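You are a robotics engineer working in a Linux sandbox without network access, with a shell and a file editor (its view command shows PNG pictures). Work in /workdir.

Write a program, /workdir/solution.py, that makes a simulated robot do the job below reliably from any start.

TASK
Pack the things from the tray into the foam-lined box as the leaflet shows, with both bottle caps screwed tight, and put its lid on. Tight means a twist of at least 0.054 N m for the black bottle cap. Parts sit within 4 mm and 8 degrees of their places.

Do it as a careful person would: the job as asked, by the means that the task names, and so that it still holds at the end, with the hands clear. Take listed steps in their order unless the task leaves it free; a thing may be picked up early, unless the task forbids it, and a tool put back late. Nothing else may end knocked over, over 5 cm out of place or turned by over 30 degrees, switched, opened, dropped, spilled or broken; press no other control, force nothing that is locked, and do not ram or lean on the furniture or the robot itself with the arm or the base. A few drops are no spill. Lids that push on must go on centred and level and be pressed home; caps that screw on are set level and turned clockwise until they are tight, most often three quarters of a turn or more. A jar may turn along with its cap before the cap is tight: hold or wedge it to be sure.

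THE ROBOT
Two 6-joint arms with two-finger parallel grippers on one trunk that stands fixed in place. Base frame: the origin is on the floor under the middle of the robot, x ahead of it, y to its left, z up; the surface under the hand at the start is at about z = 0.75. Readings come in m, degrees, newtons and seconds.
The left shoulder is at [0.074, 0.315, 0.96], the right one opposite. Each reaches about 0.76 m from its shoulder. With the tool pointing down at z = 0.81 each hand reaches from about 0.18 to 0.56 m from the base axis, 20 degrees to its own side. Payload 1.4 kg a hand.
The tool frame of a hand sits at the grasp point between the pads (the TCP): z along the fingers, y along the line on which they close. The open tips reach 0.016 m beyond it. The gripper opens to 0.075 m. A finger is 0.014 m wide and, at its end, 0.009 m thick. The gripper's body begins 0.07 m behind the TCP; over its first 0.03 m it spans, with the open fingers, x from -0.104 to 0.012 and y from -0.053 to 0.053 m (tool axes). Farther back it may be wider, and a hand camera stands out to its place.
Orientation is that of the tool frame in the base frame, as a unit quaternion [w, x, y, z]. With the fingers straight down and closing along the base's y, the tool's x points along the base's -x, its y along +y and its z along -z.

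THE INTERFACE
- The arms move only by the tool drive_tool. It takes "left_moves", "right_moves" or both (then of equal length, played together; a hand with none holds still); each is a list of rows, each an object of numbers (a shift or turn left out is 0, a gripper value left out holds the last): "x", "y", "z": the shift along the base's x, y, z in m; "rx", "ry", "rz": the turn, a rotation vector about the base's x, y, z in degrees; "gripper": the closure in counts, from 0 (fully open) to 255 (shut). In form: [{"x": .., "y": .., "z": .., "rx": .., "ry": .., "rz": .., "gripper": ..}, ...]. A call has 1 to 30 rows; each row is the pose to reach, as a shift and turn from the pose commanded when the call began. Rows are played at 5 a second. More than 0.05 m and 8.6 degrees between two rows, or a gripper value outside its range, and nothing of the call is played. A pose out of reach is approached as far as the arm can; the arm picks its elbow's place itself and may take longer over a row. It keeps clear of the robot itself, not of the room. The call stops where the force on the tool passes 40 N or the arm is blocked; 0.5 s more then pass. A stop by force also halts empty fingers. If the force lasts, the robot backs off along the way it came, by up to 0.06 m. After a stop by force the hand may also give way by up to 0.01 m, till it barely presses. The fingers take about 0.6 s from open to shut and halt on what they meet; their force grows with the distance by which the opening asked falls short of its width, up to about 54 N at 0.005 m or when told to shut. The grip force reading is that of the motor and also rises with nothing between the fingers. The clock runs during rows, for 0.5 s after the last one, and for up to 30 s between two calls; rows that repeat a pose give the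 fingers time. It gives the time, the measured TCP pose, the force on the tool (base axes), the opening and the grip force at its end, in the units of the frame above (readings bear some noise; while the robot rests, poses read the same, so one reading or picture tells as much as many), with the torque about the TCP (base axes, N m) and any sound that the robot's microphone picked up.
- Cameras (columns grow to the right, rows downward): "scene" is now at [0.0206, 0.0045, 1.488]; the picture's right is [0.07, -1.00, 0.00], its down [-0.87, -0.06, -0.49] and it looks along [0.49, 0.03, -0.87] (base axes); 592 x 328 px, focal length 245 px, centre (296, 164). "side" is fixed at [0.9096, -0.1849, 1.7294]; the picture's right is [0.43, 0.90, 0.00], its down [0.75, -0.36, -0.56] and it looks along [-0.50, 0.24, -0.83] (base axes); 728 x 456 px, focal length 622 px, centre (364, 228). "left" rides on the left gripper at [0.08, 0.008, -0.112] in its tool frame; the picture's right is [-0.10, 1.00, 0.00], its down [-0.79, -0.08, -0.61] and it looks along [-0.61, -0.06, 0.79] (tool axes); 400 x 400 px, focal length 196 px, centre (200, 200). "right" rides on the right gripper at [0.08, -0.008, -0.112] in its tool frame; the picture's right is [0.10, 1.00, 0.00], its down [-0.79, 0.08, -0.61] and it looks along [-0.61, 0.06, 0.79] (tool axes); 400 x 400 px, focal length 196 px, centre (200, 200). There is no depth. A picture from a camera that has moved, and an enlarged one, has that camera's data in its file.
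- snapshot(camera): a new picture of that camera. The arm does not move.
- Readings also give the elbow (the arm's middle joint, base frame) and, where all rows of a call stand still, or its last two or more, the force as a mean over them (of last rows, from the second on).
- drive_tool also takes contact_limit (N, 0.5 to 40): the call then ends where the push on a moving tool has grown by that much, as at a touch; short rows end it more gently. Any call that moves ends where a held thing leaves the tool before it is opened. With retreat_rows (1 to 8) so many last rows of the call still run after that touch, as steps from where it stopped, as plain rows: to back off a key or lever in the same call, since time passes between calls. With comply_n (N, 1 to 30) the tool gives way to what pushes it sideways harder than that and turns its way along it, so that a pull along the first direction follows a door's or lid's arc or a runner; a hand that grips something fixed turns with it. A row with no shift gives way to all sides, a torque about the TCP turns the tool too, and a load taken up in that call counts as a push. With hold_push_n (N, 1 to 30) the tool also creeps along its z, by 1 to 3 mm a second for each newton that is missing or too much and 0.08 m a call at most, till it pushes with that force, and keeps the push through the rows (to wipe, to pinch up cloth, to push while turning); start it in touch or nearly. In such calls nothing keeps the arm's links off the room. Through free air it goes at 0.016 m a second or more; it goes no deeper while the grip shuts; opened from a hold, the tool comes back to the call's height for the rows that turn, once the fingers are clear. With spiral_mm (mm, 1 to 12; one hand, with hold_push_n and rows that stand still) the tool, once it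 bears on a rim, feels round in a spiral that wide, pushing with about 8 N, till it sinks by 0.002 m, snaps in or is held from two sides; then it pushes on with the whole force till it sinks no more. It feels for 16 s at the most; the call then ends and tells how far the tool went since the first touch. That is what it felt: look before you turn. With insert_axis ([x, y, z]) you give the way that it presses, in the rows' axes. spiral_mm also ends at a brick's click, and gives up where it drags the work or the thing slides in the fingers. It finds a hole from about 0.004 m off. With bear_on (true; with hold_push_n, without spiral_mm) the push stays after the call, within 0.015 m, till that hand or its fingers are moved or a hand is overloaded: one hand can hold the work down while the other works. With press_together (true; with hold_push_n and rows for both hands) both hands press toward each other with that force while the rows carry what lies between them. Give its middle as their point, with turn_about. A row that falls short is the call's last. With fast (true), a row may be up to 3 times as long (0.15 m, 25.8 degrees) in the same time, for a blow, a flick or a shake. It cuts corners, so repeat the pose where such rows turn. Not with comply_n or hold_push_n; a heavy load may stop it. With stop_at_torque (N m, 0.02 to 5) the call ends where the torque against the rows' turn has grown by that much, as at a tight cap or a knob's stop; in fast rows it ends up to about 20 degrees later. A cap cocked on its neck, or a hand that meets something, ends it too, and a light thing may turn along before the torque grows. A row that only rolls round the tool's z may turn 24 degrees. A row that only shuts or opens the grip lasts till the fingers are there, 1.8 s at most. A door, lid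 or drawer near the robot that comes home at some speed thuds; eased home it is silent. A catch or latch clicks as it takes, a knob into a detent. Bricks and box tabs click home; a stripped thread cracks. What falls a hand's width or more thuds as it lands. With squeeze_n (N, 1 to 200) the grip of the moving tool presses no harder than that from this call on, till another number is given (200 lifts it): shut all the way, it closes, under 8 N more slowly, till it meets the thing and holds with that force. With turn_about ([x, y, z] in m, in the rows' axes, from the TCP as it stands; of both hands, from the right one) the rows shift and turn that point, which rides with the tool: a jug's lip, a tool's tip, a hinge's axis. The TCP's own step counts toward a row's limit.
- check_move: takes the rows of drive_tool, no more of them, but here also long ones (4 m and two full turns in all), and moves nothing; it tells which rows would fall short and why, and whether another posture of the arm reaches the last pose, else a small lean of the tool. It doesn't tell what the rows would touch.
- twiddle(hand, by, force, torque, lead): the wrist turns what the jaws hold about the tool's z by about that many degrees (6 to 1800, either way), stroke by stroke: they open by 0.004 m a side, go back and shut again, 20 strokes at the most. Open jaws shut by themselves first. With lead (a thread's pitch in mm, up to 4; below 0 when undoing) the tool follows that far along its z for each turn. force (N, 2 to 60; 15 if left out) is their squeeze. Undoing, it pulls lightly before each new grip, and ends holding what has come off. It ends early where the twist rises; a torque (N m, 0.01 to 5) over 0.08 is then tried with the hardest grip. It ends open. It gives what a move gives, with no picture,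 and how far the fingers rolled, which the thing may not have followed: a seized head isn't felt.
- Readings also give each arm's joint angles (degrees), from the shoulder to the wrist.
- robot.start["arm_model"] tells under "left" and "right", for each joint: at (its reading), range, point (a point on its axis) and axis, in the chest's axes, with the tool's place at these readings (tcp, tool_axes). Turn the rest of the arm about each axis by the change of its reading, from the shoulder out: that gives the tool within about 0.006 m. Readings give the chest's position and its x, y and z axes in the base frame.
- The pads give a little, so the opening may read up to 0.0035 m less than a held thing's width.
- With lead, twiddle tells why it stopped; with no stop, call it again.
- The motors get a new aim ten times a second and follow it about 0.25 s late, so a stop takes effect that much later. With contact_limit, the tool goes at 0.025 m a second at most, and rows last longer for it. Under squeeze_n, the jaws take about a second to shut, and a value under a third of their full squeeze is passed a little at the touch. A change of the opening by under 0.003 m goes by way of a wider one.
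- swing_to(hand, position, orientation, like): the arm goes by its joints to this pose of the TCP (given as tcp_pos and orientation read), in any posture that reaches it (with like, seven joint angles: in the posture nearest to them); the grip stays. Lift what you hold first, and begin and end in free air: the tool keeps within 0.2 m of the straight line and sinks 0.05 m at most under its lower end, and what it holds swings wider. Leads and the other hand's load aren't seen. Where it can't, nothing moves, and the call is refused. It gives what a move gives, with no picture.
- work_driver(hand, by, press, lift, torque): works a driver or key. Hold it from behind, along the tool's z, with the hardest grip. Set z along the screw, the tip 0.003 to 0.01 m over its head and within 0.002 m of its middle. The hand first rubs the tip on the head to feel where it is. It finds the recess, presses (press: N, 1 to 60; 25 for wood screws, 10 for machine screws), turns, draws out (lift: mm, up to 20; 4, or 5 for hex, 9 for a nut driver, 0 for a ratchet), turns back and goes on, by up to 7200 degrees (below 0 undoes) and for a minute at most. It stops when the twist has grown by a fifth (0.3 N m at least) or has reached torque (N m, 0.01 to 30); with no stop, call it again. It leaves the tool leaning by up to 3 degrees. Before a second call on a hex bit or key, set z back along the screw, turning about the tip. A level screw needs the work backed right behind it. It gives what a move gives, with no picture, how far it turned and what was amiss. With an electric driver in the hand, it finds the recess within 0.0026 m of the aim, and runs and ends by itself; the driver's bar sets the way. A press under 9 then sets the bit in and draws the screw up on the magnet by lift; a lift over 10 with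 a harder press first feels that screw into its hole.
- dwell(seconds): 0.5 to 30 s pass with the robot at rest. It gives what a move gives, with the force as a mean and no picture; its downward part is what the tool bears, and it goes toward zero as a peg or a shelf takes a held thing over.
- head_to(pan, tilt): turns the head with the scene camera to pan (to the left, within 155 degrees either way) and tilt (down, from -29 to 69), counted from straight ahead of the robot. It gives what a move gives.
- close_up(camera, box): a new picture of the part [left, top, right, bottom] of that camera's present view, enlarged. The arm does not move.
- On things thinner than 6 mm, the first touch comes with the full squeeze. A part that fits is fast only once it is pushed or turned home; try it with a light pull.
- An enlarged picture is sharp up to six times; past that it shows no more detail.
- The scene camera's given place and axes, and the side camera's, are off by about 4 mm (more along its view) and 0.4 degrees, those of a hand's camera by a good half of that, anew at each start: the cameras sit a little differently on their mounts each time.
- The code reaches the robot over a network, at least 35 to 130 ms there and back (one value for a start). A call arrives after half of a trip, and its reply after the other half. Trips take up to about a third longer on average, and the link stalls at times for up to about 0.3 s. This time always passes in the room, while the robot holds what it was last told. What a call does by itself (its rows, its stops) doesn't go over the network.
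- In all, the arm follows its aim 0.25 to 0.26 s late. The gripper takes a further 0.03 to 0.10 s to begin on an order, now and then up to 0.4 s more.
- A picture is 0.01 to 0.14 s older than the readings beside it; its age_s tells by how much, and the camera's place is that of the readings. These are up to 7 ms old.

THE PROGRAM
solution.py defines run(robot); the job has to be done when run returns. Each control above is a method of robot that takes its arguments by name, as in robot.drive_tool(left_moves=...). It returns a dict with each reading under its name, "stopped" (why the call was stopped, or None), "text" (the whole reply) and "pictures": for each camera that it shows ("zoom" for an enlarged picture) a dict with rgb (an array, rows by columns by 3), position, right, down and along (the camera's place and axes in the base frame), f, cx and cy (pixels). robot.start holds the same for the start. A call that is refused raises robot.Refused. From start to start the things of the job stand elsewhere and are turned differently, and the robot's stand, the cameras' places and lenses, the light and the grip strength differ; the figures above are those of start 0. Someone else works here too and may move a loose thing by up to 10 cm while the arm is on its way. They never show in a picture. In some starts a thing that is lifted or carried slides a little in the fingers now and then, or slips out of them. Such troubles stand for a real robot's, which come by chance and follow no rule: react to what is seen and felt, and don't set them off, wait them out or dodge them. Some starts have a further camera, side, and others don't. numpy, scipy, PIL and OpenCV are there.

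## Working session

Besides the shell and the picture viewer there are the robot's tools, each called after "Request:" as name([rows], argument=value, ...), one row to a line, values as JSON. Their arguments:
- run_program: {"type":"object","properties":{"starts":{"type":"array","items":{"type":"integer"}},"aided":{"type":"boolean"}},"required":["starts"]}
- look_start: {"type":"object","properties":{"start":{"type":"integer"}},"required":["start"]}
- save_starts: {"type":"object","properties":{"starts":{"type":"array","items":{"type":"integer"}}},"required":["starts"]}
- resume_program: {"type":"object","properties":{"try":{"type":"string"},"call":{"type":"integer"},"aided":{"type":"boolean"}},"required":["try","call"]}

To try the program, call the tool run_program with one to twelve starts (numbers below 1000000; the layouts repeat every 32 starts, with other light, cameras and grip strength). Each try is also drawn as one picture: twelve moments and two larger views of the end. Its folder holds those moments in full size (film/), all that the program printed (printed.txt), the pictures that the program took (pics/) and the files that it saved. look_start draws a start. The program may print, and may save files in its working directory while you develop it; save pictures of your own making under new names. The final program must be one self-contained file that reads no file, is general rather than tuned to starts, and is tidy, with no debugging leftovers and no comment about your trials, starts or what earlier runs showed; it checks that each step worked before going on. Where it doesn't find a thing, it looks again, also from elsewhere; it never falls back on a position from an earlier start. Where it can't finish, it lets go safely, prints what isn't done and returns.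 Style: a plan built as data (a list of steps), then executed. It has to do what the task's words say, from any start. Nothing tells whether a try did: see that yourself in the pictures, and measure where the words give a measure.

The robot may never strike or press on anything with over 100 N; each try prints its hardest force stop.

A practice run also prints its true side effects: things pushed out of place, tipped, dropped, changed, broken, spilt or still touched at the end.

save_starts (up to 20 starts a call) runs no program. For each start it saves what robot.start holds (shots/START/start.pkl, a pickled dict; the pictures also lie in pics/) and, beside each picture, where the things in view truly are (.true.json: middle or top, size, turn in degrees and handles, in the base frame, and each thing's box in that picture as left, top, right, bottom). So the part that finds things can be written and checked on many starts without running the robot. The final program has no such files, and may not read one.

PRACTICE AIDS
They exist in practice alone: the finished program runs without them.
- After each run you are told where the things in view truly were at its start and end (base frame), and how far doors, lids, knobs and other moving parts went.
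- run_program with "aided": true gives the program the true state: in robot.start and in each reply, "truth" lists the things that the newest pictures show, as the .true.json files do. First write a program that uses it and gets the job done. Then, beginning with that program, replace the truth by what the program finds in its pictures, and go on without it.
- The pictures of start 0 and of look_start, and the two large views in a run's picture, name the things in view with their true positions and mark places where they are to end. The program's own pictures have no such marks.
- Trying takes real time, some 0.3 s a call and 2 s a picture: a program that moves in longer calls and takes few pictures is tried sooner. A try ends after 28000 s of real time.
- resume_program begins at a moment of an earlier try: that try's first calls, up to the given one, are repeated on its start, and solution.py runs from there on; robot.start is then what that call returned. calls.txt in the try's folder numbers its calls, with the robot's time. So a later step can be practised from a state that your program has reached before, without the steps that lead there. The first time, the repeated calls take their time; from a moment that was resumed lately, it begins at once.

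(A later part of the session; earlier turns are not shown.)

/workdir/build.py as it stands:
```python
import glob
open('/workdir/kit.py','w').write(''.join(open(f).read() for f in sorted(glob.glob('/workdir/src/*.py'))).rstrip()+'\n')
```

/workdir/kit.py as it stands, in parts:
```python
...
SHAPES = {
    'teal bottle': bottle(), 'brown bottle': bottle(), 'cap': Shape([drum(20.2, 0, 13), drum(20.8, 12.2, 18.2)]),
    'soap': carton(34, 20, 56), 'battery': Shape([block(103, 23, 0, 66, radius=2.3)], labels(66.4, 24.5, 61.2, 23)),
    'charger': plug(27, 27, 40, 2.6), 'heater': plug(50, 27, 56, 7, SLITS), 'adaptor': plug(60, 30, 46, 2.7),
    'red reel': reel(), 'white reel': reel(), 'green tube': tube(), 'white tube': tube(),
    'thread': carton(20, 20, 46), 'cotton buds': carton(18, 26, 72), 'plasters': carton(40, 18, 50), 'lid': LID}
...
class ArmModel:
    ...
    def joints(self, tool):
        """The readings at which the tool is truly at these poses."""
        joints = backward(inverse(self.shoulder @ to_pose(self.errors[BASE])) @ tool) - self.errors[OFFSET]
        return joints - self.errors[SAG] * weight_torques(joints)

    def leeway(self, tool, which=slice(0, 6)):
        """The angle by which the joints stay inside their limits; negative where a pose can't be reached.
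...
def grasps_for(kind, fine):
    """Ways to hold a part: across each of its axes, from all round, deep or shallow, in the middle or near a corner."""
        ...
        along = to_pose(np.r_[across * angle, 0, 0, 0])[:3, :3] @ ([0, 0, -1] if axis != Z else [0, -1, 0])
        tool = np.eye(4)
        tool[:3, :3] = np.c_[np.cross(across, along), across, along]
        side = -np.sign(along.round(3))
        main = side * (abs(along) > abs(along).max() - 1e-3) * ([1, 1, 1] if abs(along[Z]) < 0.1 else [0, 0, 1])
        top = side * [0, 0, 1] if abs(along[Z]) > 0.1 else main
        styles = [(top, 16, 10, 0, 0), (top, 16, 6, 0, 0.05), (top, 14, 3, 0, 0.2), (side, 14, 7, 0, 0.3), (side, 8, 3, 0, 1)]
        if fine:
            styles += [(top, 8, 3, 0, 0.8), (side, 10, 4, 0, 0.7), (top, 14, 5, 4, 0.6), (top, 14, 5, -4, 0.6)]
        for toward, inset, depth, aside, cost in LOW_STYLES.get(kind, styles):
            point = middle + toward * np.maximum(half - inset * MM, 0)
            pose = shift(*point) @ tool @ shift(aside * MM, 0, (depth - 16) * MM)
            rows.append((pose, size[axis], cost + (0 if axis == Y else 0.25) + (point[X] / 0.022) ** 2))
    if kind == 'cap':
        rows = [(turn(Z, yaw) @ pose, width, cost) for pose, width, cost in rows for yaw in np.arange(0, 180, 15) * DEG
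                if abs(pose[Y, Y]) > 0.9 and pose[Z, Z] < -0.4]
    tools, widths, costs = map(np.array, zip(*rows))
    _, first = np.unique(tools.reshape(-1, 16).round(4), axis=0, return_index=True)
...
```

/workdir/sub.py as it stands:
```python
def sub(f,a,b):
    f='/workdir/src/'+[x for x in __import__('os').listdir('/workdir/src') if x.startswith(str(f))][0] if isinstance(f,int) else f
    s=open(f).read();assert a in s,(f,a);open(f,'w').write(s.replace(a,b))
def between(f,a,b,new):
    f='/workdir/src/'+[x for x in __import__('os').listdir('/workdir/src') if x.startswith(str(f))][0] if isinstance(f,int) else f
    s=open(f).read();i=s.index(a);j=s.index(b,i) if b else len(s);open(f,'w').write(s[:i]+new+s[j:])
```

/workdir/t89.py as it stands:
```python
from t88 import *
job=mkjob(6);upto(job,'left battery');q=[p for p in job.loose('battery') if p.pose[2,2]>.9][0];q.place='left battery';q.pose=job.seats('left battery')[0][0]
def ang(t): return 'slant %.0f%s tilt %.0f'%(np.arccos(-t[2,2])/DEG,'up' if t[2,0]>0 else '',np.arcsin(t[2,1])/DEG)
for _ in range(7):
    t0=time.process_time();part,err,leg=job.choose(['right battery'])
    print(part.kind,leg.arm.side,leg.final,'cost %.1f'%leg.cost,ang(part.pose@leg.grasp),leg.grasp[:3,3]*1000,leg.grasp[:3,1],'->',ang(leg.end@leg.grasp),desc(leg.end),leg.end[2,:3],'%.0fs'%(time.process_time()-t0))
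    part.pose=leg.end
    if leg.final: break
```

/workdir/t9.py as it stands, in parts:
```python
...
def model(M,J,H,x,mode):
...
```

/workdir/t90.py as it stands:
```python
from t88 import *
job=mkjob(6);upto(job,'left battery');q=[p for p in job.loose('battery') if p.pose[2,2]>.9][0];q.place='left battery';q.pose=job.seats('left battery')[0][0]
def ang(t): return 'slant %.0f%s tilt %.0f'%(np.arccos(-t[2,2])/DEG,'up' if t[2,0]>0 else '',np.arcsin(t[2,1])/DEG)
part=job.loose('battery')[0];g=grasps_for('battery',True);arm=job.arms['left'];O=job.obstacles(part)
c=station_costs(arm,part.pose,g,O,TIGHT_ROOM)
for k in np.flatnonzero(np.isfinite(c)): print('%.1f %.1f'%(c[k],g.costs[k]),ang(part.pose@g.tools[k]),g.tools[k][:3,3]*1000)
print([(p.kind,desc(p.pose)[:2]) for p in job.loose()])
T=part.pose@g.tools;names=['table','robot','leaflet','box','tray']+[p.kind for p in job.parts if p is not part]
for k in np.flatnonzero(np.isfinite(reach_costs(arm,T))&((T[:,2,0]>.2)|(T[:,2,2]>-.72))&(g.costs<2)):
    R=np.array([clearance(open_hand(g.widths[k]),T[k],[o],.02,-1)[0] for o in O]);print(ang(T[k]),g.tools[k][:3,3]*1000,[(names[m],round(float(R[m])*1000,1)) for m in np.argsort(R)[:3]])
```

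```bash
cd /workdir; python t90.py | cut -c1-530 | tail -n 12; cat >> t90.py <<'E'
for s in (40,45,50,55,60):
    t=part.pose@[t for t in g.tools if abs(np.arccos(-(part.pose@t)[2,2])/DEG-s)<.1 and (part.pose@t)[2,0]<0 and (part.pose@t)[0,2]>0 and abs(t[0,3])<.015][0]
    print(s,t[:3,3],arm.model.leeway(t)/DEG,arm.model.joints(t)/DEG)
E
python t90.py | tail -5
```

```text
2.8 0.3 slant 10 tilt 0 [ 1.736  9.848 33.   ]
2.8 0.5 slant 10 tilt 0 [ 2.257 12.803 33.   ]
2.7 1.1 slant 10 tilt 0 [ 2.257 16.303 33.   ]
3.2 0.8 slant 10 tilt 0 [ 5.849 10.138 33.   ]
5.5 5.2 slant 10 tilt 0 [45.757 16.303 33.   ]
4.2 0.2 slant 5 tilt 0 [ 0.523  5.977 33.   ]
3.4 0.3 slant 5 tilt 0 [ 0.872  9.962 33.   ]
3.4 0.5 slant 5 tilt 0 [ 1.133 12.951 33.   ]
3.4 1.1 slant 5 tilt 0 [ 1.133 16.451 33.   ]
3.5 0.8 slant 5 tilt 0 [ 4.943 10.61  33.   ]
4.5 5.2 slant 5 tilt 0 [44.633 16.451 33.   ]
[('lid', array([ 369.3, -404.7])), ('thread', array([446., 207.])), ('adaptor', array([509., 410.])), ('battery', array([512.2, 478. ])), ('green tube', array([575., 343.])), ('charger', array([448., 246.])), ('cotton buds', array([376., 408.])), ('red reel', array([327., 437.])), ('white reel', array([698., 255.])), ('heater', array([509., 315.])), ('white tube', array([425., 351.])), ('plasters', array([400., 297.]))]
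3.4 1.1 slant 5 tilt 0 [ 1.133 16.451 33.   ]
3.5 0.8 slant 5 tilt 0 [ 4.943 10.61  33.   ]
4.5 5.2 slant 5 tilt 0 [44.633 16.451 33.   ]
[('lid', array([ 369.3, -404.7])), ('thread', array([446., 207.])), ('adaptor', array([509., 410.])), ('battery', array([512.2, 478. ])), ('green tube', array([575., 343.])), ('charger', array([448., 246.])), ('cotton buds', array([376., 408.])), ('red reel', array([327., 437.])), ('white reel', array([698., 255.])), ('heater', array([509., 315.])), ('white tube', array([425., 351.])), ('plasters', array([400., 297.]))]
40 [0.507 0.511 0.766] 36.98071652747672 [ 29.149  43.064  13.598 -93.824 -16.888 -21.658]Traceback (most recent call last):
  File "/workdir/t90.py", line 12, in <module>
    t=part.pose@[t for t in g.tools if abs(np.arccos(-(part.pose@t)[2,2])/DEG-s)<.1 and (part.pose@t)[2,0]<0 and (part.pose@t)[0,2]>0 and abs(t[0,3])<.015][0]
                ~~~~~~~~~~~~~~~~~~~~~~~~~~~~~~~~~~~~~~~~~~~~~~~~~~~~~~~~~~~~~~~~~~~~~~~~~~~~~~~~~~~~~~~~~~~~~~~~~~~~~~~~~~~~~~~~~~~~~~~~~~~~~~~~~~~~~~~~~~~^^^
IndexError: list index out of range
```

```bash
cd /workdir; cat > e12.py <<'E'
from sub import *
sub(60,"            styles += [(top, 8, 3, 0, 0.8), (side, 10, 4, 0, 0.7), (top, 14, 5, 4, 0.6), (top, 14, 5, -4, 0.6)]\n",
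"""            styles += [(side, 10, 4, 0, 0.7)] + [(face, *style) for face in np.diag(side) if face.any()
                                                 for style in ((8, 3, 0, 0.8), (14, 4, 4, 0.6), (14, 4, -4, 0.6))]
""")
E
python e12.py; python build.py; python t89.py; python - <<'E'
from dev import *
print({k:(len(grasps_for(k,False).costs),len(grasps_for(k,True).costs)) for k in SHAPES})
E
```

```text
battery left False cost 24.3 slant 10 tilt 0 [ 1.736  9.848 33.   ] [0. 0. 1.] -> slant 10 tilt 0 [301.1 245.1 765.5  88.1  90. ] [0. 1. 0.] 55s
battery left False cost 18.0 slant 5 tilt -0 [-34.561  12.303  33.   ] [ 0.  0. -1.] -> slant 5 tilt -0 [363.7 263.6 765.5  -1.9  90. ] [0. 1. 0.] 50s
battery left False cost 10.7 slant 50 tilt -0 [-6.621 10.778 33.   ] [ 0.  0. -1.] -> slant 40up tilt -0 [358.2 269.9 805.5 133.1  90. ] [-1.  0.  0.] 31s
battery left True cost 6.0 slant 45up tilt 0 [-9.192  0.    61.192] [0. 1. 0.] -> slant 46 tilt 8 [ 399.6 -123.5  771.  -104.     8. ] [0.    0.139 0.99 ] 9s
{'teal bottle': (480, 3392), 'brown bottle': (480, 3392), 'cap': (432, 1296), 'soap': (720, 5088), 'battery': (464, 3348), 'charger': (480, 3392), 'heater': (480, 3392), 'adaptor': (476, 3388), 'red reel': (480, 3392), 'white reel': (480, 3392), 'green tube': (240, 1696), 'white tube': (240, 1696), 'thread': (720, 4816), 'cotton buds': (480, 3392), 'plasters': (720, 5088), 'lid': (20, 60)}
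```

```bash
cd /workdir; ls; wc -l src/*.py; cat solution.py; cat build.py; cat harness.py
```

```text
__pycache__
aided.py
build.py
colours.pkl
dev.py
e1.py
e10.py
e11.py
e12.py
e2.py
e3.py
errs.npy
fitted.pkl
harness.py
k0.py
kit.py
lib.py
m103.pkl
mont.py
o1.txt
o2.txt
pics
rep.py
rr.py
runs
sets.pkl
sf.py
shots
solution.py
src
src_v1
src_v2
src_v3
src_v4
start0
sub.py
t1.py
t10.py
t11.py
t12.py
t13.py
t14.py
t15.py
t16.py
t17.py
t18.py
t19.py
t2.py
t20.py
t21.py
t22.py
t23.py
t24.py
t25.py
t26.py
t27.py
t3.py
t30.py
t31.py
t32.py
t33.py
t34.py
t35.py
t4.py
t40.py
t41.py
t42.py
t43.py
t44.py
t45.py
t46.py
t47.py
t48.py
t5.py
t50.py
t51.py
t52.py
t53.py
t54.py
t55.py
t56.py
t57.py
t58.py
t59.py
t6.py
t60.py
t61.py
t62.py
t63.py
t64.py
t65.py
t66.py
t67.py
t68.py
t69.py
t7.py
t70.py
t71.py
t72.py
t73.py
t74.py
t75.py
t8.py
t80.py
t81.py
t82.py
t83.py
t84.py
t85.py
t86.py
t87.py
t88.py
t89.py
t9.py
t90.py
truth.py
v
v008.pkl
vis0.py
   161 src/10_geo.py
    99 src/20_shape.py
   105 src/30_cat.py
   228 src/40_see.py
    38 src/45_room.py
    86 src/50_arm.py
   232 src/55_move.py
   202 src/60_plan.py
   145 src/62_find.py
   355 src/70_job.py
   372 src/75_work.py
   199 src/80_run.py
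    20 src/99_dev.py
  2242 total
import sys
sys.path.insert(0,'/workdir')
from harness import *
def run(robot): full(robot)
import glob
open('/workdir/kit.py','w').write(''.join(open(f).read() for f in sorted(glob.glob('/workdir/src/*.py'))).rstrip()+'\n')
import sys,pickle,time,traceback,os
sys.path.insert(0,'/workdir')
os.environ.setdefault('OMP_NUM_THREADS','1');os.environ.setdefault('OPENBLAS_NUM_THREADS','1')
import numpy as np,cv2
cv2.setNumThreads(1)
import kit
from kit import *
np.set_printoptions(precision=3,suppress=True,linewidth=220)
class Rec:
    """Wraps the robot; appends every call and reply to rec.pkl (pictures stay in pics/)."""
    def __init__(s,robot):
        s._r=robot;s.start=robot.start;s.Refused=robot.Refused;s.n=0;s.t=0;s.last=robot.start
        with open('rec.pkl','wb') as f: pickle.dump((0,'start',{},strip(robot.start)),f)
    def __getattr__(s,name):
        if name.startswith('_'): raise AttributeError(name)
        def call(**k):
            r=getattr(s._r,name)(**k);s.n+=1;s.t=r.get('t',s.t);s.last=r
            with open('rec.pkl','ab') as f: pickle.dump((s.n,name,k,strip(r)),f)
            return r
        return call
def strip(r):
    r=dict(r)
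    if r.get('pictures'): r['pictures']={c:{k:v for k,v in p.items() if k!='rgb'} for c,p in r['pictures'].items()}
    return r
def setup(robot):
    R=Rec(robot);open('log.txt','w').close();open('views.pkl','wb').close()
    def LOG(*w):
        with open('log.txt','a') as f: print('[%d %.0fs %.0fc]'%(R.n,R.t,time.process_time()),*w,file=f)
    kit.LOG=LOG
    look=kit.Arm.look
    def logged(s,*a,**k):
        v=look(s,*a,**k);v.n=R.n
        with open('views.pkl','ab') as f: pickle.dump(dict(n=R.n,side=s.side,tag=getattr(R,'__dict__').get('tag'),pose=v.pose,tool=s.tool,opening=s.opening,joints=s.joints,f=v.focal,c=v.centre),f)
        return v
    kit.Arm.look=logged
    return R,LOG
def save(job,name):
    r=job.robot;job.robot=None
    for a in job.arms.values(): a.robot=None
    pickle.dump(job,open(name,'wb'))
    job.robot=r
    for a in job.arms.values(): a.robot=r
def SHOW(view,shape,pose):
    with open('fits.pkl','ab') as f: pickle.dump((getattr(view,'n',0),next((k for k,s in SHAPES.items() if s is shape),'box'),pose),f)
kit.SHOW=SHOW
KIND={'brown bath':'brown bottle','teal mouth':'teal bottle','blue trave':'battery','pink soap ':'soap','black trav':'adaptor','white mat ':'heater','orange cub':'charger','white cabl':'white reel','red cable ':'red reel','white show':'white tube','green hand':'green tube','yellow pla':'plasters','purple cot':'cotton buds','beige thre':'thread'}
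def truthparts(T):
    out=[]
    for t in T:
        k=KIND.get(t['name'][:10])
        if k is None: continue
        p=standing(*t['centre'][:2],t['foot_top_z'][0],t['yaw']*DEG)
        out.append(Part(k,p@postures(SHAPES[k])[1] if t['tilt']>45 else p))
    return out
def load(name,R):
    job=pickle.load(open(name,'rb'));job.robot=R
    for a in job.arms.values(): a.robot=R
    return job
def full(robot,resume=None,first=0):
    R,LOG=setup(robot);attempt=kit.attempt;count=[first]
    def logged(job,title,*actions):
        R.tag=title[:14];LOG('==',title,len(actions))
        try: ok=attempt(job,title,*actions)
        except Exception:
            LOG('CRASH',traceback.format_exc()[-900:]);raise
        if ok and title!='let go':
            count[0]+=1;save(job,f'job{count[0]}.pkl');LOG('saved',count[0])
        return ok
    kit.attempt=logged
    if resume:
        job=load(resume,R);kit.Job=lambda robot:job;kit.PLAN=kit.PLAN[first:]
    kit.run(R)
```

```bash
cd /workdir; cat src/80_run.py; cat src/99_dev.py
```

```text
# ---------------------------------------------------------------- caps, lid and recovery

PITCH = 0.0025
CAP_Z, TIGHT_CAP_Z = 0.066, 0.062   # of a cap's foot in the box's frame, when it is set on and when it is tight
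LEAST_TURN = 240 * DEG
CAP_SQUEEZE = 12        # N
TWIST = 0.07            # N m at which a stroke ends; the job asks for 0.054
CAP_WIDTH = 0.019       # leaves the open fingers a little less than the usual gap
STROKE_STEP = 6 * DEG


class Job(Packer):
    def stroke_for(self, cap):
        """The arm that can turn a cap farthest at one go, and its grasps along that stroke, clockwise."""
        yaws = -np.arange(0, 2 * np.pi, STROKE_STEP)
        pose = self.box @ shift(*(inverse(self.box) @ cap.pose)[:2, 3], TIGHT_CAP_Z)
        obstacles = self.obstacles(self.bottle_for(cap.place), *self.caps())
        strokes = []
        for arm, slant in itertools.product(self.arms.values(), np.array([0, 15, 30, -15, 45]) * DEG):
            tools = turn(Z, yaws) @ shift(z=0.0105) @ turn(Y, slant) @ shift(z=0.016) @ POINT_DOWN
            costs = station_costs(arm, pose, Grasps(tools, np.full(len(yaws), CAP_WIDTH), 0 * yaws), obstacles, 0.003)
            good = np.tile(np.isfinite(costs) & (arm.model.leeway(pose @ tools) > 5 * DEG), 2)
            for first in range(len(yaws)):
                length = np.argmin(good[first:])
                strokes.append((min(length * STROKE_STEP, 150 * DEG) - 2 * abs(slant) + 0.001 * length, length, arm,
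                                np.roll(tools, -first, 0)[:length]))
        _, length, arm, tools = max(strokes, key=lambda stroke: stroke[0] - 9 * (stroke[1] < 7))
        if length < 7:
            raise Trouble('no hand can turn the cap')
        return arm, inverse(cap.pose) @ shift(z=cap.pose[Z, 3] - pose[Z, 3]) @ pose @ tools

    def caps(self):
        return [part for part in self.parts if part.kind == 'cap' and part.place]

    def twist(self, arm, cap, stroke, squeeze, **options):
        """Grips a cap, turns it along a stroke and goes back open; gives the clockwise angle and why it ended."""
        arm.settle(cap.pose @ stroke[0], 0.001)
        arm.grip(0, squeeze)
        if abs(arm.opening - cap.shape.size[X]) > 0.005:
            arm.grip(CAP_WIDTH + 2 * FINGER_GAP)
            cap.place = None
            self.forget(cap)
            raise Lost('the cap is not on its bottle')
        start, angles = arm.tool, -np.unwrap(yaw_of(stroke @ inverse(stroke[0])))
        path = arm.model.joints(shift(z=-0.0015 - PITCH * angles / (2 * np.pi)) @ cap.pose @ stroke)
        stopped = arm.drive(subdivide([arm.joints, *path[1:], path[-1]]), gain=0, **options)
        reached = np.linalg.norm(path - arm.joints, axis=1).argmin()
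        LOG(' twist', round(angles[reached] / DEG), (stopped or '')[:45], D(start, arm.tool), arm.torque, arm.force, arm.opening, [t for t in TEXT(arm.text) if 'stopped' not in t])
        if stopped:
            centre = shift(*cap.pose[:3, 3])
            eased = centre @ turn(Z, 4 * DEG) @ inverse(centre) @ arm.tool
            arm.drive(subdivide([arm.joints, arm.model.joints(eased)]), gain=0)
        arm.grip(CAP_WIDTH + 2 * FINGER_GAP)
        cap.turned += angles[reached]
        cap.pose[Z, 3] = self.box[Z, 3] + max(CAP_Z - PITCH * max(cap.turned, 0) / (2 * np.pi), TIGHT_CAP_Z)
        arm.drive(subdivide([arm.joints, *arm.model.joints(cap.pose @ stroke[reached::-1])]))
        return angles[reached], stopped

    def screw_on(self, name):
        """Sets a cap on its bottle and turns it until two strokes in a row end at the twist that makes it tight.

        The light grip slips before the thread can be harmed. A cap that jams early is undone, to be set on anew.
        """
        self.pack(name)
        cap, stalls = self.packed(name), 0
        arm, stroke = self.stroke_for(cap)
        LOG('screw', arm.side, len(stroke) * STROKE_STEP / DEG, np.arccos(-stroke[0][2, 2].clip(-1, 1)) / DEG)
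        self.reach_round(arm, cap, stroke[0], CAP_WIDTH)
        for _ in range(4 + int(8 * np.pi / (len(stroke) * STROKE_STEP))):
            angle, stopped = self.twist(arm, cap, stroke, CAP_SQUEEZE + max(cap.turned - 4 * np.pi, 0), stop_at_torque=TWIST)
            if stopped and 'torque' not in stopped:
                raise Trouble(f'the hand was stopped at the cap: {stopped}')
            stalls = 0 if not stopped else stalls + 1 if angle < 40 * DEG else 1
            if stalls == 2:
                break
        jammed = stalls < 2 or cap.turned < LEAST_TURN
        if jammed or not self.sits_down(arm, cap):
            self.unscrew(arm, cap, stroke)
            raise Trouble(f'the {name} did not get tight')

    def sits_down(self, arm, cap):
        """Whether a cap shows level, and as far down on its bottle as a tight one."""
        arm.rise()
        view = arm.look(cap.corners, 0.06)
        self.check_box([view], cap.pose, spread((0.3, 0.3, 3), (3, 3, 1)))
        found = fit(cap.shape, cap.pose, [view], spread(2, (0.7, 0.7, 3)), self.blockers(cap))
        LOG(' screwed', round(cap.turned / DEG), round(found.support, 2), D(cap.pose, found.pose), (inverse(self.box) @ found.pose)[:3, 3] / MM)
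        SHOW(view, cap.shape, found.pose)
        return found.support > 0.45 and found.pose[Z, 3] < self.box[Z, 3] + CAP_Z - 0.0005 and found.pose[Z, Z] > np.cos(6 * DEG)

    def unscrew(self, arm, cap, stroke):
        self.reach_round(arm, cap, stroke[-1], CAP_WIDTH)
        cap.turned = min(cap.turned, 4 * np.pi)
        for _ in range(2 + int(cap.turned / (len(stroke) * STROKE_STEP))):
            self.twist(arm, cap, stroke[::-1], 2 * CAP_SQUEEZE)
        cap.place, cap.turned = None, 0

    def inspect(self):
        """Makes sure, before the lid hides them, where the box is and that the parts are still in their places."""
        arm, parts = self.arms['right'], [part for part in self.parts if part.place]
        views = self.tour(arm, np.array([apply(part.pose, part.shape.middle)[0] for part in parts]), 4)
        self.check_box(views, self.box, spread((0.1, 0.1, 1), (4, 4, 1)))
        for part in parts:
            found = refine(part.shape, part.pose, views, spread(2, 1.5), 2 * MM, self.blockers(part))
            LOG(' inspect', part.place, round(found.support, 2), found.count, D(part.pose, found.pose))
            if found.count > 60 and found.support < 0.65 and part.kind != 'cap' and 'bottle' not in part.kind:
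                self.check_seat(arm, part, part.place, inverse(self.box) @ part.pose, views)

    def close(self):
        self.pack(*POCKETS)
        if not self.holder():
            self.inspect()
        self.pack('lid')

    def uncover(self):
        """Takes a lid that is not home from the box back to the table."""
        self.errand, leg = (None, ()), self.plan(self.lid, None)
        if leg is None:
            raise Trouble('no hand can take the lid')
        self.pick(leg.arm, self.lid, leg)
        self.deliver(leg.arm, leg)

    def clear_hands(self):
        """Gives up a part that has slipped out, and takes the hands up from between things."""
        for arm in self.arms.values():
            if arm.part and arm.empty:
                self.forget(arm.part)
                arm.grip(2 * FINGER_GAP)
                arm.part = None
            if arm.room(arm.tool, self.surroundings())[0] < 0.005:
                arm.rise()

    def put_back(self):
        """Sets down what a hand still holds."""
        if arm := self.holder():
            self.look_at_hold(arm)
            end = self.way_back(arm).end
            self.hover(arm, end @ inverse(arm.held))
            self.set_down(arm, end)

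    def recover(self):
        """Finds out anew where things are, after a trouble."""
        self.clear_hands()
        if not self.surveys:
            return
        if not self.holder_of(self.lid):
            self.put_back()
        if self.loose('lid') and self.lid.pose[Z, 3] > TABLE_Z + 0.04:
            self.uncover()
        moved = self.follow_box()
        if self.loose('lid'):
            self.find_lid()
        if self.missing() or not moved and set(self.loose()) - {self.lid}:
            self.survey()


# ---------------------------------------------------------------- the plan

TRIES = 8
PLAN = [  # what each step is for, its method and the arguments
    ('find the box and calibrate the arms', Job.prepare, ()),
    ('find the lid', Job.find_lid, ()),
    ('find the parts', Job.survey, ()),
    ('pack the bottles', Job.pack, ('teal bottle', 'brown bottle')),
    ("screw on the teal bottle's cap", Job.screw_on, ('teal cap',)),
    ("screw on the brown bottle's cap", Job.screw_on, ('brown cap',)),
    ('pack the soap and the batteries', Job.pack, ('soap', 'left battery', 'right battery')),
    ('pack the plugs', Job.pack, ('charger', 'adaptor', 'heater')),
    ('pack the reels', Job.pack, ('red reel', 'white reel')),
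    ('pack the tubes', Job.pack, ('green tube', 'white tube')),
    ('pack the cartons', Job.pack, ('thread', 'plasters', 'cotton buds')),
    ('check the box and put the lid on', Job.close, ()),
    ('take the hands away', Job.park, ())]


def attempt(job, title, *actions):
    """Carries out some actions; tells whether they worked."""
    try:
        for action in actions:
            action()
    except (Trouble, job.robot.Refused, ValueError) as trouble:
        print(f'Trouble in "{title}": {trouble}')
        LOG('TROUBLE', title, repr(trouble), WHERE(trouble))
        return False
    return True


def run(robot):
    job = Job(robot)
    for number, (title, method, arguments) in enumerate(PLAN):
        step = partial(method, job, *arguments)
        if not (attempt(job, title, step) or any(attempt(job, title, job.recover, step) for _ in range(TRIES))):
            for action in (job.clear_hands, job.put_back, job.park):
                attempt(job, 'let go', action)
            print('Not done:', '; '.join(title for title, *_ in PLAN[number:]))
            return
    print('The box is packed and closed.')


def LOG(*words):
    pass


def SHOW(*words):
    pass


def D(a, b):
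    step = to_step(inverse(a) @ b)
    return '[%.1f %.1f %.1f | %.1f %.1f %.1f]' % (*step[3:] / MM, *step[:3] / DEG)


def TEXT(text):
    return [line for line in text.split('\n') if not line.startswith(('left_', 'right_', 'chest', 't:', 'right joints', 'left joints'))]


def WHERE(trouble):
    import traceback
    return '<'.join(f'{f.name}:{f.lineno}' for f in traceback.extract_tb(trouble.__traceback__)[::-1][:5])
```

```bash
cd /workdir; cat src/10_geo.py src/20_shape.py src/30_cat.py
```

```text
"""Packs the travel kit as its leaflet shows and closes the box.

The cameras find the box, the tray, the lid and every part by fitting shape models to
edges in the pictures. Each arm is first calibrated against the box. A planner picks
grasps, and resting places where a part has to change hands or be stood up.
Lengths are in metres and angles in radians, unless a name or a comment says otherwise.
"""
import itertools
from collections import Counter
from contextlib import contextmanager
from dataclasses import dataclass
from functools import cache, partial

import cv2
import numpy as np
from scipy.ndimage import maximum_filter
from scipy.spatial import ConvexHull
from scipy.spatial.transform import Rotation

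MM = 1e-3
DEG = np.pi / 180
X, Y, Z = 0, 1, 2
TABLE_Z = 0.75


class Trouble(Exception):
    """A step did not work."""


class Lost(Trouble):
    """Something is not where it was."""


# ---------------------------------------------------------------- poses (4 x 4 matrices)

def turn(axis, angle):
    """Turn about one axis; an array of angles gives an array of poses."""
    angle = np.asarray(angle, float)
    pose = np.zeros(angle.shape + (4, 4))
    i, j = (axis + 1) % 3, (axis + 2) % 3
    pose[..., axis, axis] = pose[..., 3, 3] = 1
    pose[..., i, i] = pose[..., j, j] = np.cos(angle)
    pose[..., j, i] = np.sin(angle)
    pose[..., i, j] = -np.sin(angle)
    return pose


def shift(x=0.0, y=0.0, z=0.0):
    """Translation; arrays give an array of poses."""
    point = np.stack(np.broadcast_arrays(x, y, z), -1)
    pose = np.tile(np.eye(4), point.shape[:-1] + (1, 1))
    pose[..., :3, 3] = point
    return pose


def to_pose(step):
    """Pose from a rotation vector and a translation."""
    pose = shift(*step[3:])
    pose[:3, :3] = Rotation.from_rotvec(step[:3]).as_matrix()
    return pose


def to_step(pose):
    """Rotation vector and translation of a pose."""
    return np.concatenate([Rotation.from_matrix(pose[..., :3, :3]).as_rotvec(), pose[..., :3, 3]], -1)


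def inverse(pose):
    return np.linalg.inv(pose)


def apply(pose, points):
    return np.atleast_2d(points) @ np.swapaxes(pose[..., :3, :3], -1, -2) + pose[..., None, :3, 3]


def standing(x, y, z, yaw):
    return shift(x, y, z) @ turn(Z, yaw)


def yaw_of(pose):
    return np.arctan2(pose[..., 1, 0], pose[..., 0, 0])


def gap(a, b):
    """Distance and angle between two poses."""
    step = to_step(inverse(a) @ b)
    return np.linalg.norm(step[3:]), np.linalg.norm(step[:3])


def unit(vectors):
    vectors = np.asarray(vectors, float)
    return vectors / np.maximum(np.linalg.norm(vectors, axis=-1, keepdims=True), 1e-12)


def spread(turns_deg, shifts_mm):
    """How unsure a pose is: a matrix whose columns are steps of one standard deviation, in its own axes."""
    return np.diag(np.r_[np.broadcast_to(turns_deg, 3) * DEG, np.broadcast_to(shifts_mm, 3) * MM] + 1e-7)


def lever(pose):
    """Takes small steps from the axes of a pose into the axes in which that pose is given."""
    axes = pose[:3, :3]
    return np.block([[axes, np.zeros((3, 3))], [np.cross(pose[:3, 3], axes.T).T, axes]])


# ---------------------------------------------------------------- kinematics

SHOULDER = {'left': shift(0.06, 0.3, 0.96), 'right': shift(0.06, -0.3, 0.96)}
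POINT_DOWN = turn(Y, np.pi)
JOINT_AXES = (Z, Y, Y, Y, X, Z)
LINKS = (shift(0.02), shift(z=0.264), shift(0.245, 0, 0.06), shift(z=-0.074), shift(),
         shift(-0.044, 0, -0.1663) @ POINT_DOWN)
JOINT_LOW = np.array([-148, -88, -88, -178, -88, -118]) * DEG
JOINT_HIGH = np.array([148, 118, 85, -2, 88, 118]) * DEG


def link_frames(joints):
    """The frame behind each joint and, last, the tool; all in the shoulder's frame."""
    frames, pose = [], np.eye(4)
    for i, (axis, link) in enumerate(zip(JOINT_AXES, LINKS)):
        frames.append(pose @ turn(axis, joints[..., i]))
        pose = frames[-1] @ link
    return frames + [pose]


def forward(joints):
    return link_frames(joints)[-1]


def backward(tool):
    """Joint angles for tool poses in the shoulder's frame; NaN where out of reach."""
    hand = tool @ inverse(LINKS[5])
    wrist = hand[..., :3, 3]
    swing = np.arctan2(wrist[..., 1], wrist[..., 0])
    m = turn(Z, -swing) @ hand
    pitch = np.arctan2(m[..., 0, 2], m[..., 2, 2])
    out = np.hypot(wrist[..., 0], wrist[..., 1]) - 0.02 + 0.074 * np.sin(pitch)
    up = wrist[..., 2] + 0.074 * np.cos(pitch)
    upper, fore = 0.264, np.hypot(0.245, 0.06)
    cosine = (out ** 2 + up ** 2 - upper ** 2 - fore ** 2) / (2 * upper * fore)
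    bend = np.where(abs(cosine) <= 1, np.arccos(np.clip(cosine, -1, 1)), np.nan)
    lift = np.arctan2(out, up) - np.arctan2(fore * np.sin(bend), upper + fore * np.cos(bend))
    elbow = bend - np.arctan2(0.245, 0.06)
    return np.stack([swing, lift, elbow, pitch - lift - elbow, -np.arcsin(np.clip(m[..., 1, 2], -1, 1)),
                     np.arctan2(m[..., 1, 0], m[..., 1, 1])], -1)


def weight_torques(joints):
    """Torque of the arm's own weight about each joint."""
    frames = link_frames(joints)
    at = [frame[..., :3, 3] for frame in frames]
    hand = (frames[6] @ [-0.04, 0, -0.09, 1])[..., :3]
    masses = [(1.3, (at[1] + at[2]) / 2), (1.0, (at[2] + at[3]) / 2), (0.4, (at[3] + at[4]) / 2), (0.35, at[4]),
              (0.6, hand)]
    torques = []
    for i, axis in enumerate(JOINT_AXES):
        lever = sum(mass * (place - at[i]) for mass, place in masses[max(i - 1, 0):])
        torques.append((np.cross(lever, [0, 0, -9.81]) * frames[i][..., :3, axis]).sum(-1))
    return np.stack(torques, -1)


# ---------------------------------------------------------------- shapes (given in mm)

class Solid:
    """A convex body: the hull of some corners, grown by a rounding radius."""

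    def __init__(self, corners, radius=0.0):
        self.corners = np.asarray(corners, float) * MM
        self.radius = radius * MM
        self.hull = ConvexHull(self.corners)
        self.planes = np.unique(self.hull.equations.round(6), axis=0)
        self.middle = (self.corners.min(0) + self.corners.max(0)) / 2
        self.half = np.ptp(self.corners, axis=0) / 2 + self.radius
        self.reach = np.linalg.norm(self.corners - self.middle, axis=1).max() + self.radius

    def edges(self):
        """Each edge as its two ends, the normals of its two faces and the radius."""
        faces, normals = self.hull.simplices, self.hull.equations[:, :3]
        for i, neighbours in enumerate(self.hull.neighbors):
            for j in neighbours[neighbours > i]:
                if normals[i] @ normals[j] < 0.9999:
                    a, b = self.corners[np.intersect1d(faces[i], faces[j])]
                    yield a, b, normals[i], normals[j], self.radius

    def hides(self, points, eye, margin):
        """Which of the sight lines from the points to the eye pass through the body."""
        sight = eye - points
        depth = points @ self.planes[:, :3].T + self.planes[:, 3] - margin - self.radius * (1 if margin > 0 else 0.55)
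        rate = sight @ self.planes[:, :3].T
        crossing = -depth / np.where(abs(rate) < 1e-12, 1e-12, rate)
        enter = np.where(rate <= -1e-12, crossing, 0).max(1)
        leave = np.where(rate > -1e-12, crossing, 1).min(1)
        return np.maximum(enter, 0) < np.minimum(leave, 1)


def block(width, depth, bottom, top, x=0.0, y=0.0, radius=0.0):
    return Solid([(x + i * (width / 2 - radius), y + j * (depth / 2 - radius), z)
                  for i in (-1, 1) for j in (-1, 1) for z in (bottom + radius, top - radius)], radius)


def oblong(width, depth, z, x=0.0, y=0.0):
    return [(x + i * width / 2, y + j * depth / 2, z) for i, j in ((-1, -1), (1, -1), (1, 1), (-1, 1))]


def ring(diameter, z, x=0.0, y=0.0, sides=24):
    return [(x + diameter / 2 * np.cos(a), y + diameter / 2 * np.sin(a), z)
            for a in (np.arange(sides) + 0.5) * 2 * np.pi / sides]


def drum(diameter, bottom, top, radius=0.0):
    return Solid(ring(diameter - 2 * radius, bottom + radius) + ring(diameter - 2 * radius, top - radius), radius)


def outline(corners):
    """The edges of a closed line drawn on a flat face, anticlockwise as seen from outside."""
    corners = np.asarray(corners, float) * MM
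    normal = unit(np.cross(corners[1] - corners[0], corners[2] - corners[1]))
    return [(a, b, normal, normal, 0.0) for a, b in zip(corners, np.roll(corners, -1, 0))]


def labels(width, bottom, top, depth):
    """The outlines of a label on the front face and of one on the back face."""
    return [edge for side in (-1, 1)
            for edge in outline([(-side * x, side * depth / 2, z)
                                 for x, z, _ in oblong(width, top - bottom, 0, y=(top + bottom) / 2)])]


class Shape:
    """The solids of a thing, with points along its marks and, if bare, along the solids' own edges."""

    def __init__(self, solids, marks=(), spacing=2.0, bare=True):
        self.solids = solids
        rows = []
        for a, b, first, second, radius in [*marks, *(edge for solid in solids if bare for edge in solid.edges())]:
            length = np.linalg.norm(b - a)
            count = max(1, int(length / (spacing * MM)))
            for part in (np.arange(count) + 0.5) / count:
                rows.append(np.r_[a + part * (b - a), (b - a) / length, first, second, radius])
        rows = np.array(rows)
        self.points, self.along, self.first, self.second, self.radius = np.split(rows, [3, 6, 9, 12], 1)
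        self.low = np.min([solid.corners.min(0) - solid.radius for solid in solids], 0)
        self.high = np.max([solid.corners.max(0) + solid.radius for solid in solids], 0)
        self.middle = (self.low + self.high) / 2
        self.size = self.high - self.low
        self.corners = np.array(list(itertools.product(*zip(self.low, self.high))))

    def contour(self, eye):
        """The edge points that face an eye (in the shape's frame), and which of them are on the outline."""
        sight = unit(eye - self.points)
        first, second = (self.first * sight).sum(1), (self.second * sight).sum(1)
        rim = (first > 0) != (second > 0)
        bend = (self.first * self.second).sum(1)
        crease = (np.minimum(first, second) > 0.12) & ((bend < 0.7) | (bend > 0.9999))
        outward = self.first + self.second
        across = unit(np.cross(self.along, sight))
        across *= np.sign((across * outward).sum(1))[:, None]
        points = self.points + self.radius * np.where(rim[:, None], across, unit(outward))
        return points, np.flatnonzero(rim | crease), rim


# ---------------------------------------------------------------- the kit

FOAM_TOP, POCKET_FLOOR, BOX_TOP, TRAY_FLOOR, LID_TOP = 30, 10, 90, 4, 28
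POCKETS = {  # middle and size in the box's frame; round ones have no depth
    'left battery': (-77, 61, 105, 25), 'soap': (0, 61, 36, 22), 'right battery': (77, 61, 105, 25),
    'adaptor': (-98, 5, 62, 32), 'heater': (-33, 5, 52, 29), 'charger': (15.5, 5, 29, 29),
    'white reel': (58, 5, 40, 20), 'red reel': (107, 5, 40, 20),
    'plasters': (-105, -55, 42, 20), 'white tube': (-58, -55, 24, 0), 'brown bottle': (-18, -55, 26, 26),
    'teal bottle': (18, -55, 26, 26), 'green tube': (56, -55, 24, 0), 'cotton buds': (90, -55, 20, 28),
    'thread': (119, -55, 22, 22)}


@dataclass(frozen=True)
class Place:
    """Where a part goes in the box's frame, with the heights of its foot as it enters and once it is in."""
    kind: str
    x: float
    y: float
    mouth: float
    floor: float


PLACES = {name: Place(name.removeprefix('left ').removeprefix('right '), *np.array([x, y, FOAM_TOP, POCKET_FLOOR]) * MM)
          for name, (x, y, *_) in POCKETS.items()}
PLACES |= {f'{colour} cap': Place('cap', *np.array([*POCKETS[f'{colour} bottle'][:2], 72, 66]) * MM)
           for colour in ('teal', 'brown')}
PLACES['lid'] = Place('lid', 0, 0, BOX_TOP * MM, 65 * MM)


@cache
def box_shape(filled=(), spacing=4.0):
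    edges = outline(oblong(276, 196, BOX_TOP)) + outline(oblong(270, 190, BOX_TOP))
    for name, (x, y, width, depth) in POCKETS.items():
        edges += outline(oblong(18, 8, FOAM_TOP + 0.3, x, y + (depth or width) / 2 + 7))
        if name not in filled:
            edges += outline(oblong(width, depth, FOAM_TOP, x, y) if depth else ring(width, FOAM_TOP, x, y, 16))
    walls = [block(276, 3, 0, BOX_TOP, y=y) for y in (-96.5, 96.5)]
    walls += [block(3, 196, 0, BOX_TOP, x=x) for x in (-136.5, 136.5)]
    return Shape(walls + [block(270, 190, 0, FOAM_TOP)], edges, spacing, bare=False)


def rounded(width, depth, z, radius):
    return [(x + radius * np.cos(a), y + radius * np.sin(a), z)
            for k, (x, y, _) in enumerate(oblong(width - 2 * radius, depth - 2 * radius, z))
            for a in np.linspace(k - 2, k - 1, 4) * np.pi / 2]


TRAY = Shape([Solid(rounded(337, 297, 0, 14) + rounded(340, 300, 10, 14))], spacing=6)
TRAY_SOLIDS = [block(340, 300, 0, TRAY_FLOOR), *(block(340, 4, 0, 11, y=y) for y in (-148, 148)),
               *(block(4, 300, 0, 11, x=x) for x in (-168, 168))]
LID = Shape([block(285, 205, 0, LID_TOP), block(44, 14, 24, 46, radius=3)], outline(oblong(72, 26, 29)), 4)
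BOX = Shape([block(276, 196, 0, BOX_TOP)])


def bottle():
    return Shape([block(24, 24, 0, 52, radius=3.8), drum(12.9, 51, 63, 0.7)],
                 outline(ring(8.8, 63)) + labels(16.2, 25.3, 45.6, 24))


def plug(width, depth, height, radius, marks=()):
    prongs = [block(1.4, 6.3, height - 1, height + 16, x=x) for x in (-6.4, 6.4)]
    return Shape([block(width, depth, 0, height, radius=radius)] + prongs, marks)


def reel():
    flanges = [block(38, 18, z, z + 5, radius=1.6) for z in (0, 49)]
    plugs = [block(13.6, 8, 52, 60, x=x, radius=1) for x in (-9, 9)]
    return Shape(flanges + [block(35, 15, 0, 54, radius=3)] + plugs)


def tube():
    shoulder, crimp = np.array(ring(21.7, 17)), np.array(ring(20, 76)) * [1.5, 0.065, 1]
    cap, levels = drum(21.7, 0, 17), [shoulder + share * (crimp - shoulder) for share in (0, 0.4, 0.7, 1)]
    return Shape([cap, *(Solid(np.vstack(pair)) for pair in zip(levels, levels[1:]))],
                 [*cap.edges(), *Solid(np.vstack([shoulder, crimp])).edges()], bare=False)


def carton(width, depth, height):
    return Shape([block(width, depth, 0, height)])


SLITS = [edge for k in range(4) for edge in labels(28.4, 22.1 + 6.3 * k, 24.2 + 6.3 * k, 27)]
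SHAPES = {
    'teal bottle': bottle(), 'brown bottle': bottle(), 'cap': Shape([drum(20.2, 0, 13), drum(20.8, 12.2, 18.2)]),
    'soap': carton(34, 20, 56), 'battery': Shape([block(103, 23, 0, 66, radius=2.3)], labels(66.4, 24.5, 61.2, 23)),
    'charger': plug(27, 27, 40, 2.6), 'heater': plug(50, 27, 56, 7, SLITS), 'adaptor': plug(60, 30, 46, 2.7),
    'red reel': reel(), 'white reel': reel(), 'green tube': tube(), 'white tube': tube(),
    'thread': carton(20, 20, 46), 'cotton buds': carton(18, 26, 72), 'plasters': carton(40, 18, 50), 'lid': LID}


WIDEST = 0.075
PADS = np.array([0, 0, 0.01])   # where the fingers bear on a part, in the tool's frame


@cache
def hand_solids(opening_mm, travel_mm=0):
    """The fingers and the body of a hand, in the tool's frame, with the room that each finger sweeps as it closes."""
    steps = [(16.3, 4.7, -7, 9), (4.7, -10.5, -31.5, 11), (-10.5, -33, -50, 18.5), (-33, -48, -79, 23)]
    fingers = [block(8 - back, thick + travel_mm, upper, lower, (8 + back) / 2, side * (opening_mm + thick - travel_mm) / 2)
               for lower, upper, back, thick in steps for side in (-1, 1)]
    roots = block(116, opening_mm + 48, -70, -48, x=-46)
    return fingers + [roots, block(116, 108, -105, -68, x=-46), block(70, 70, -200, -105, x=-44),
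                      block(100, 40, -138, -108, x=50)]
```

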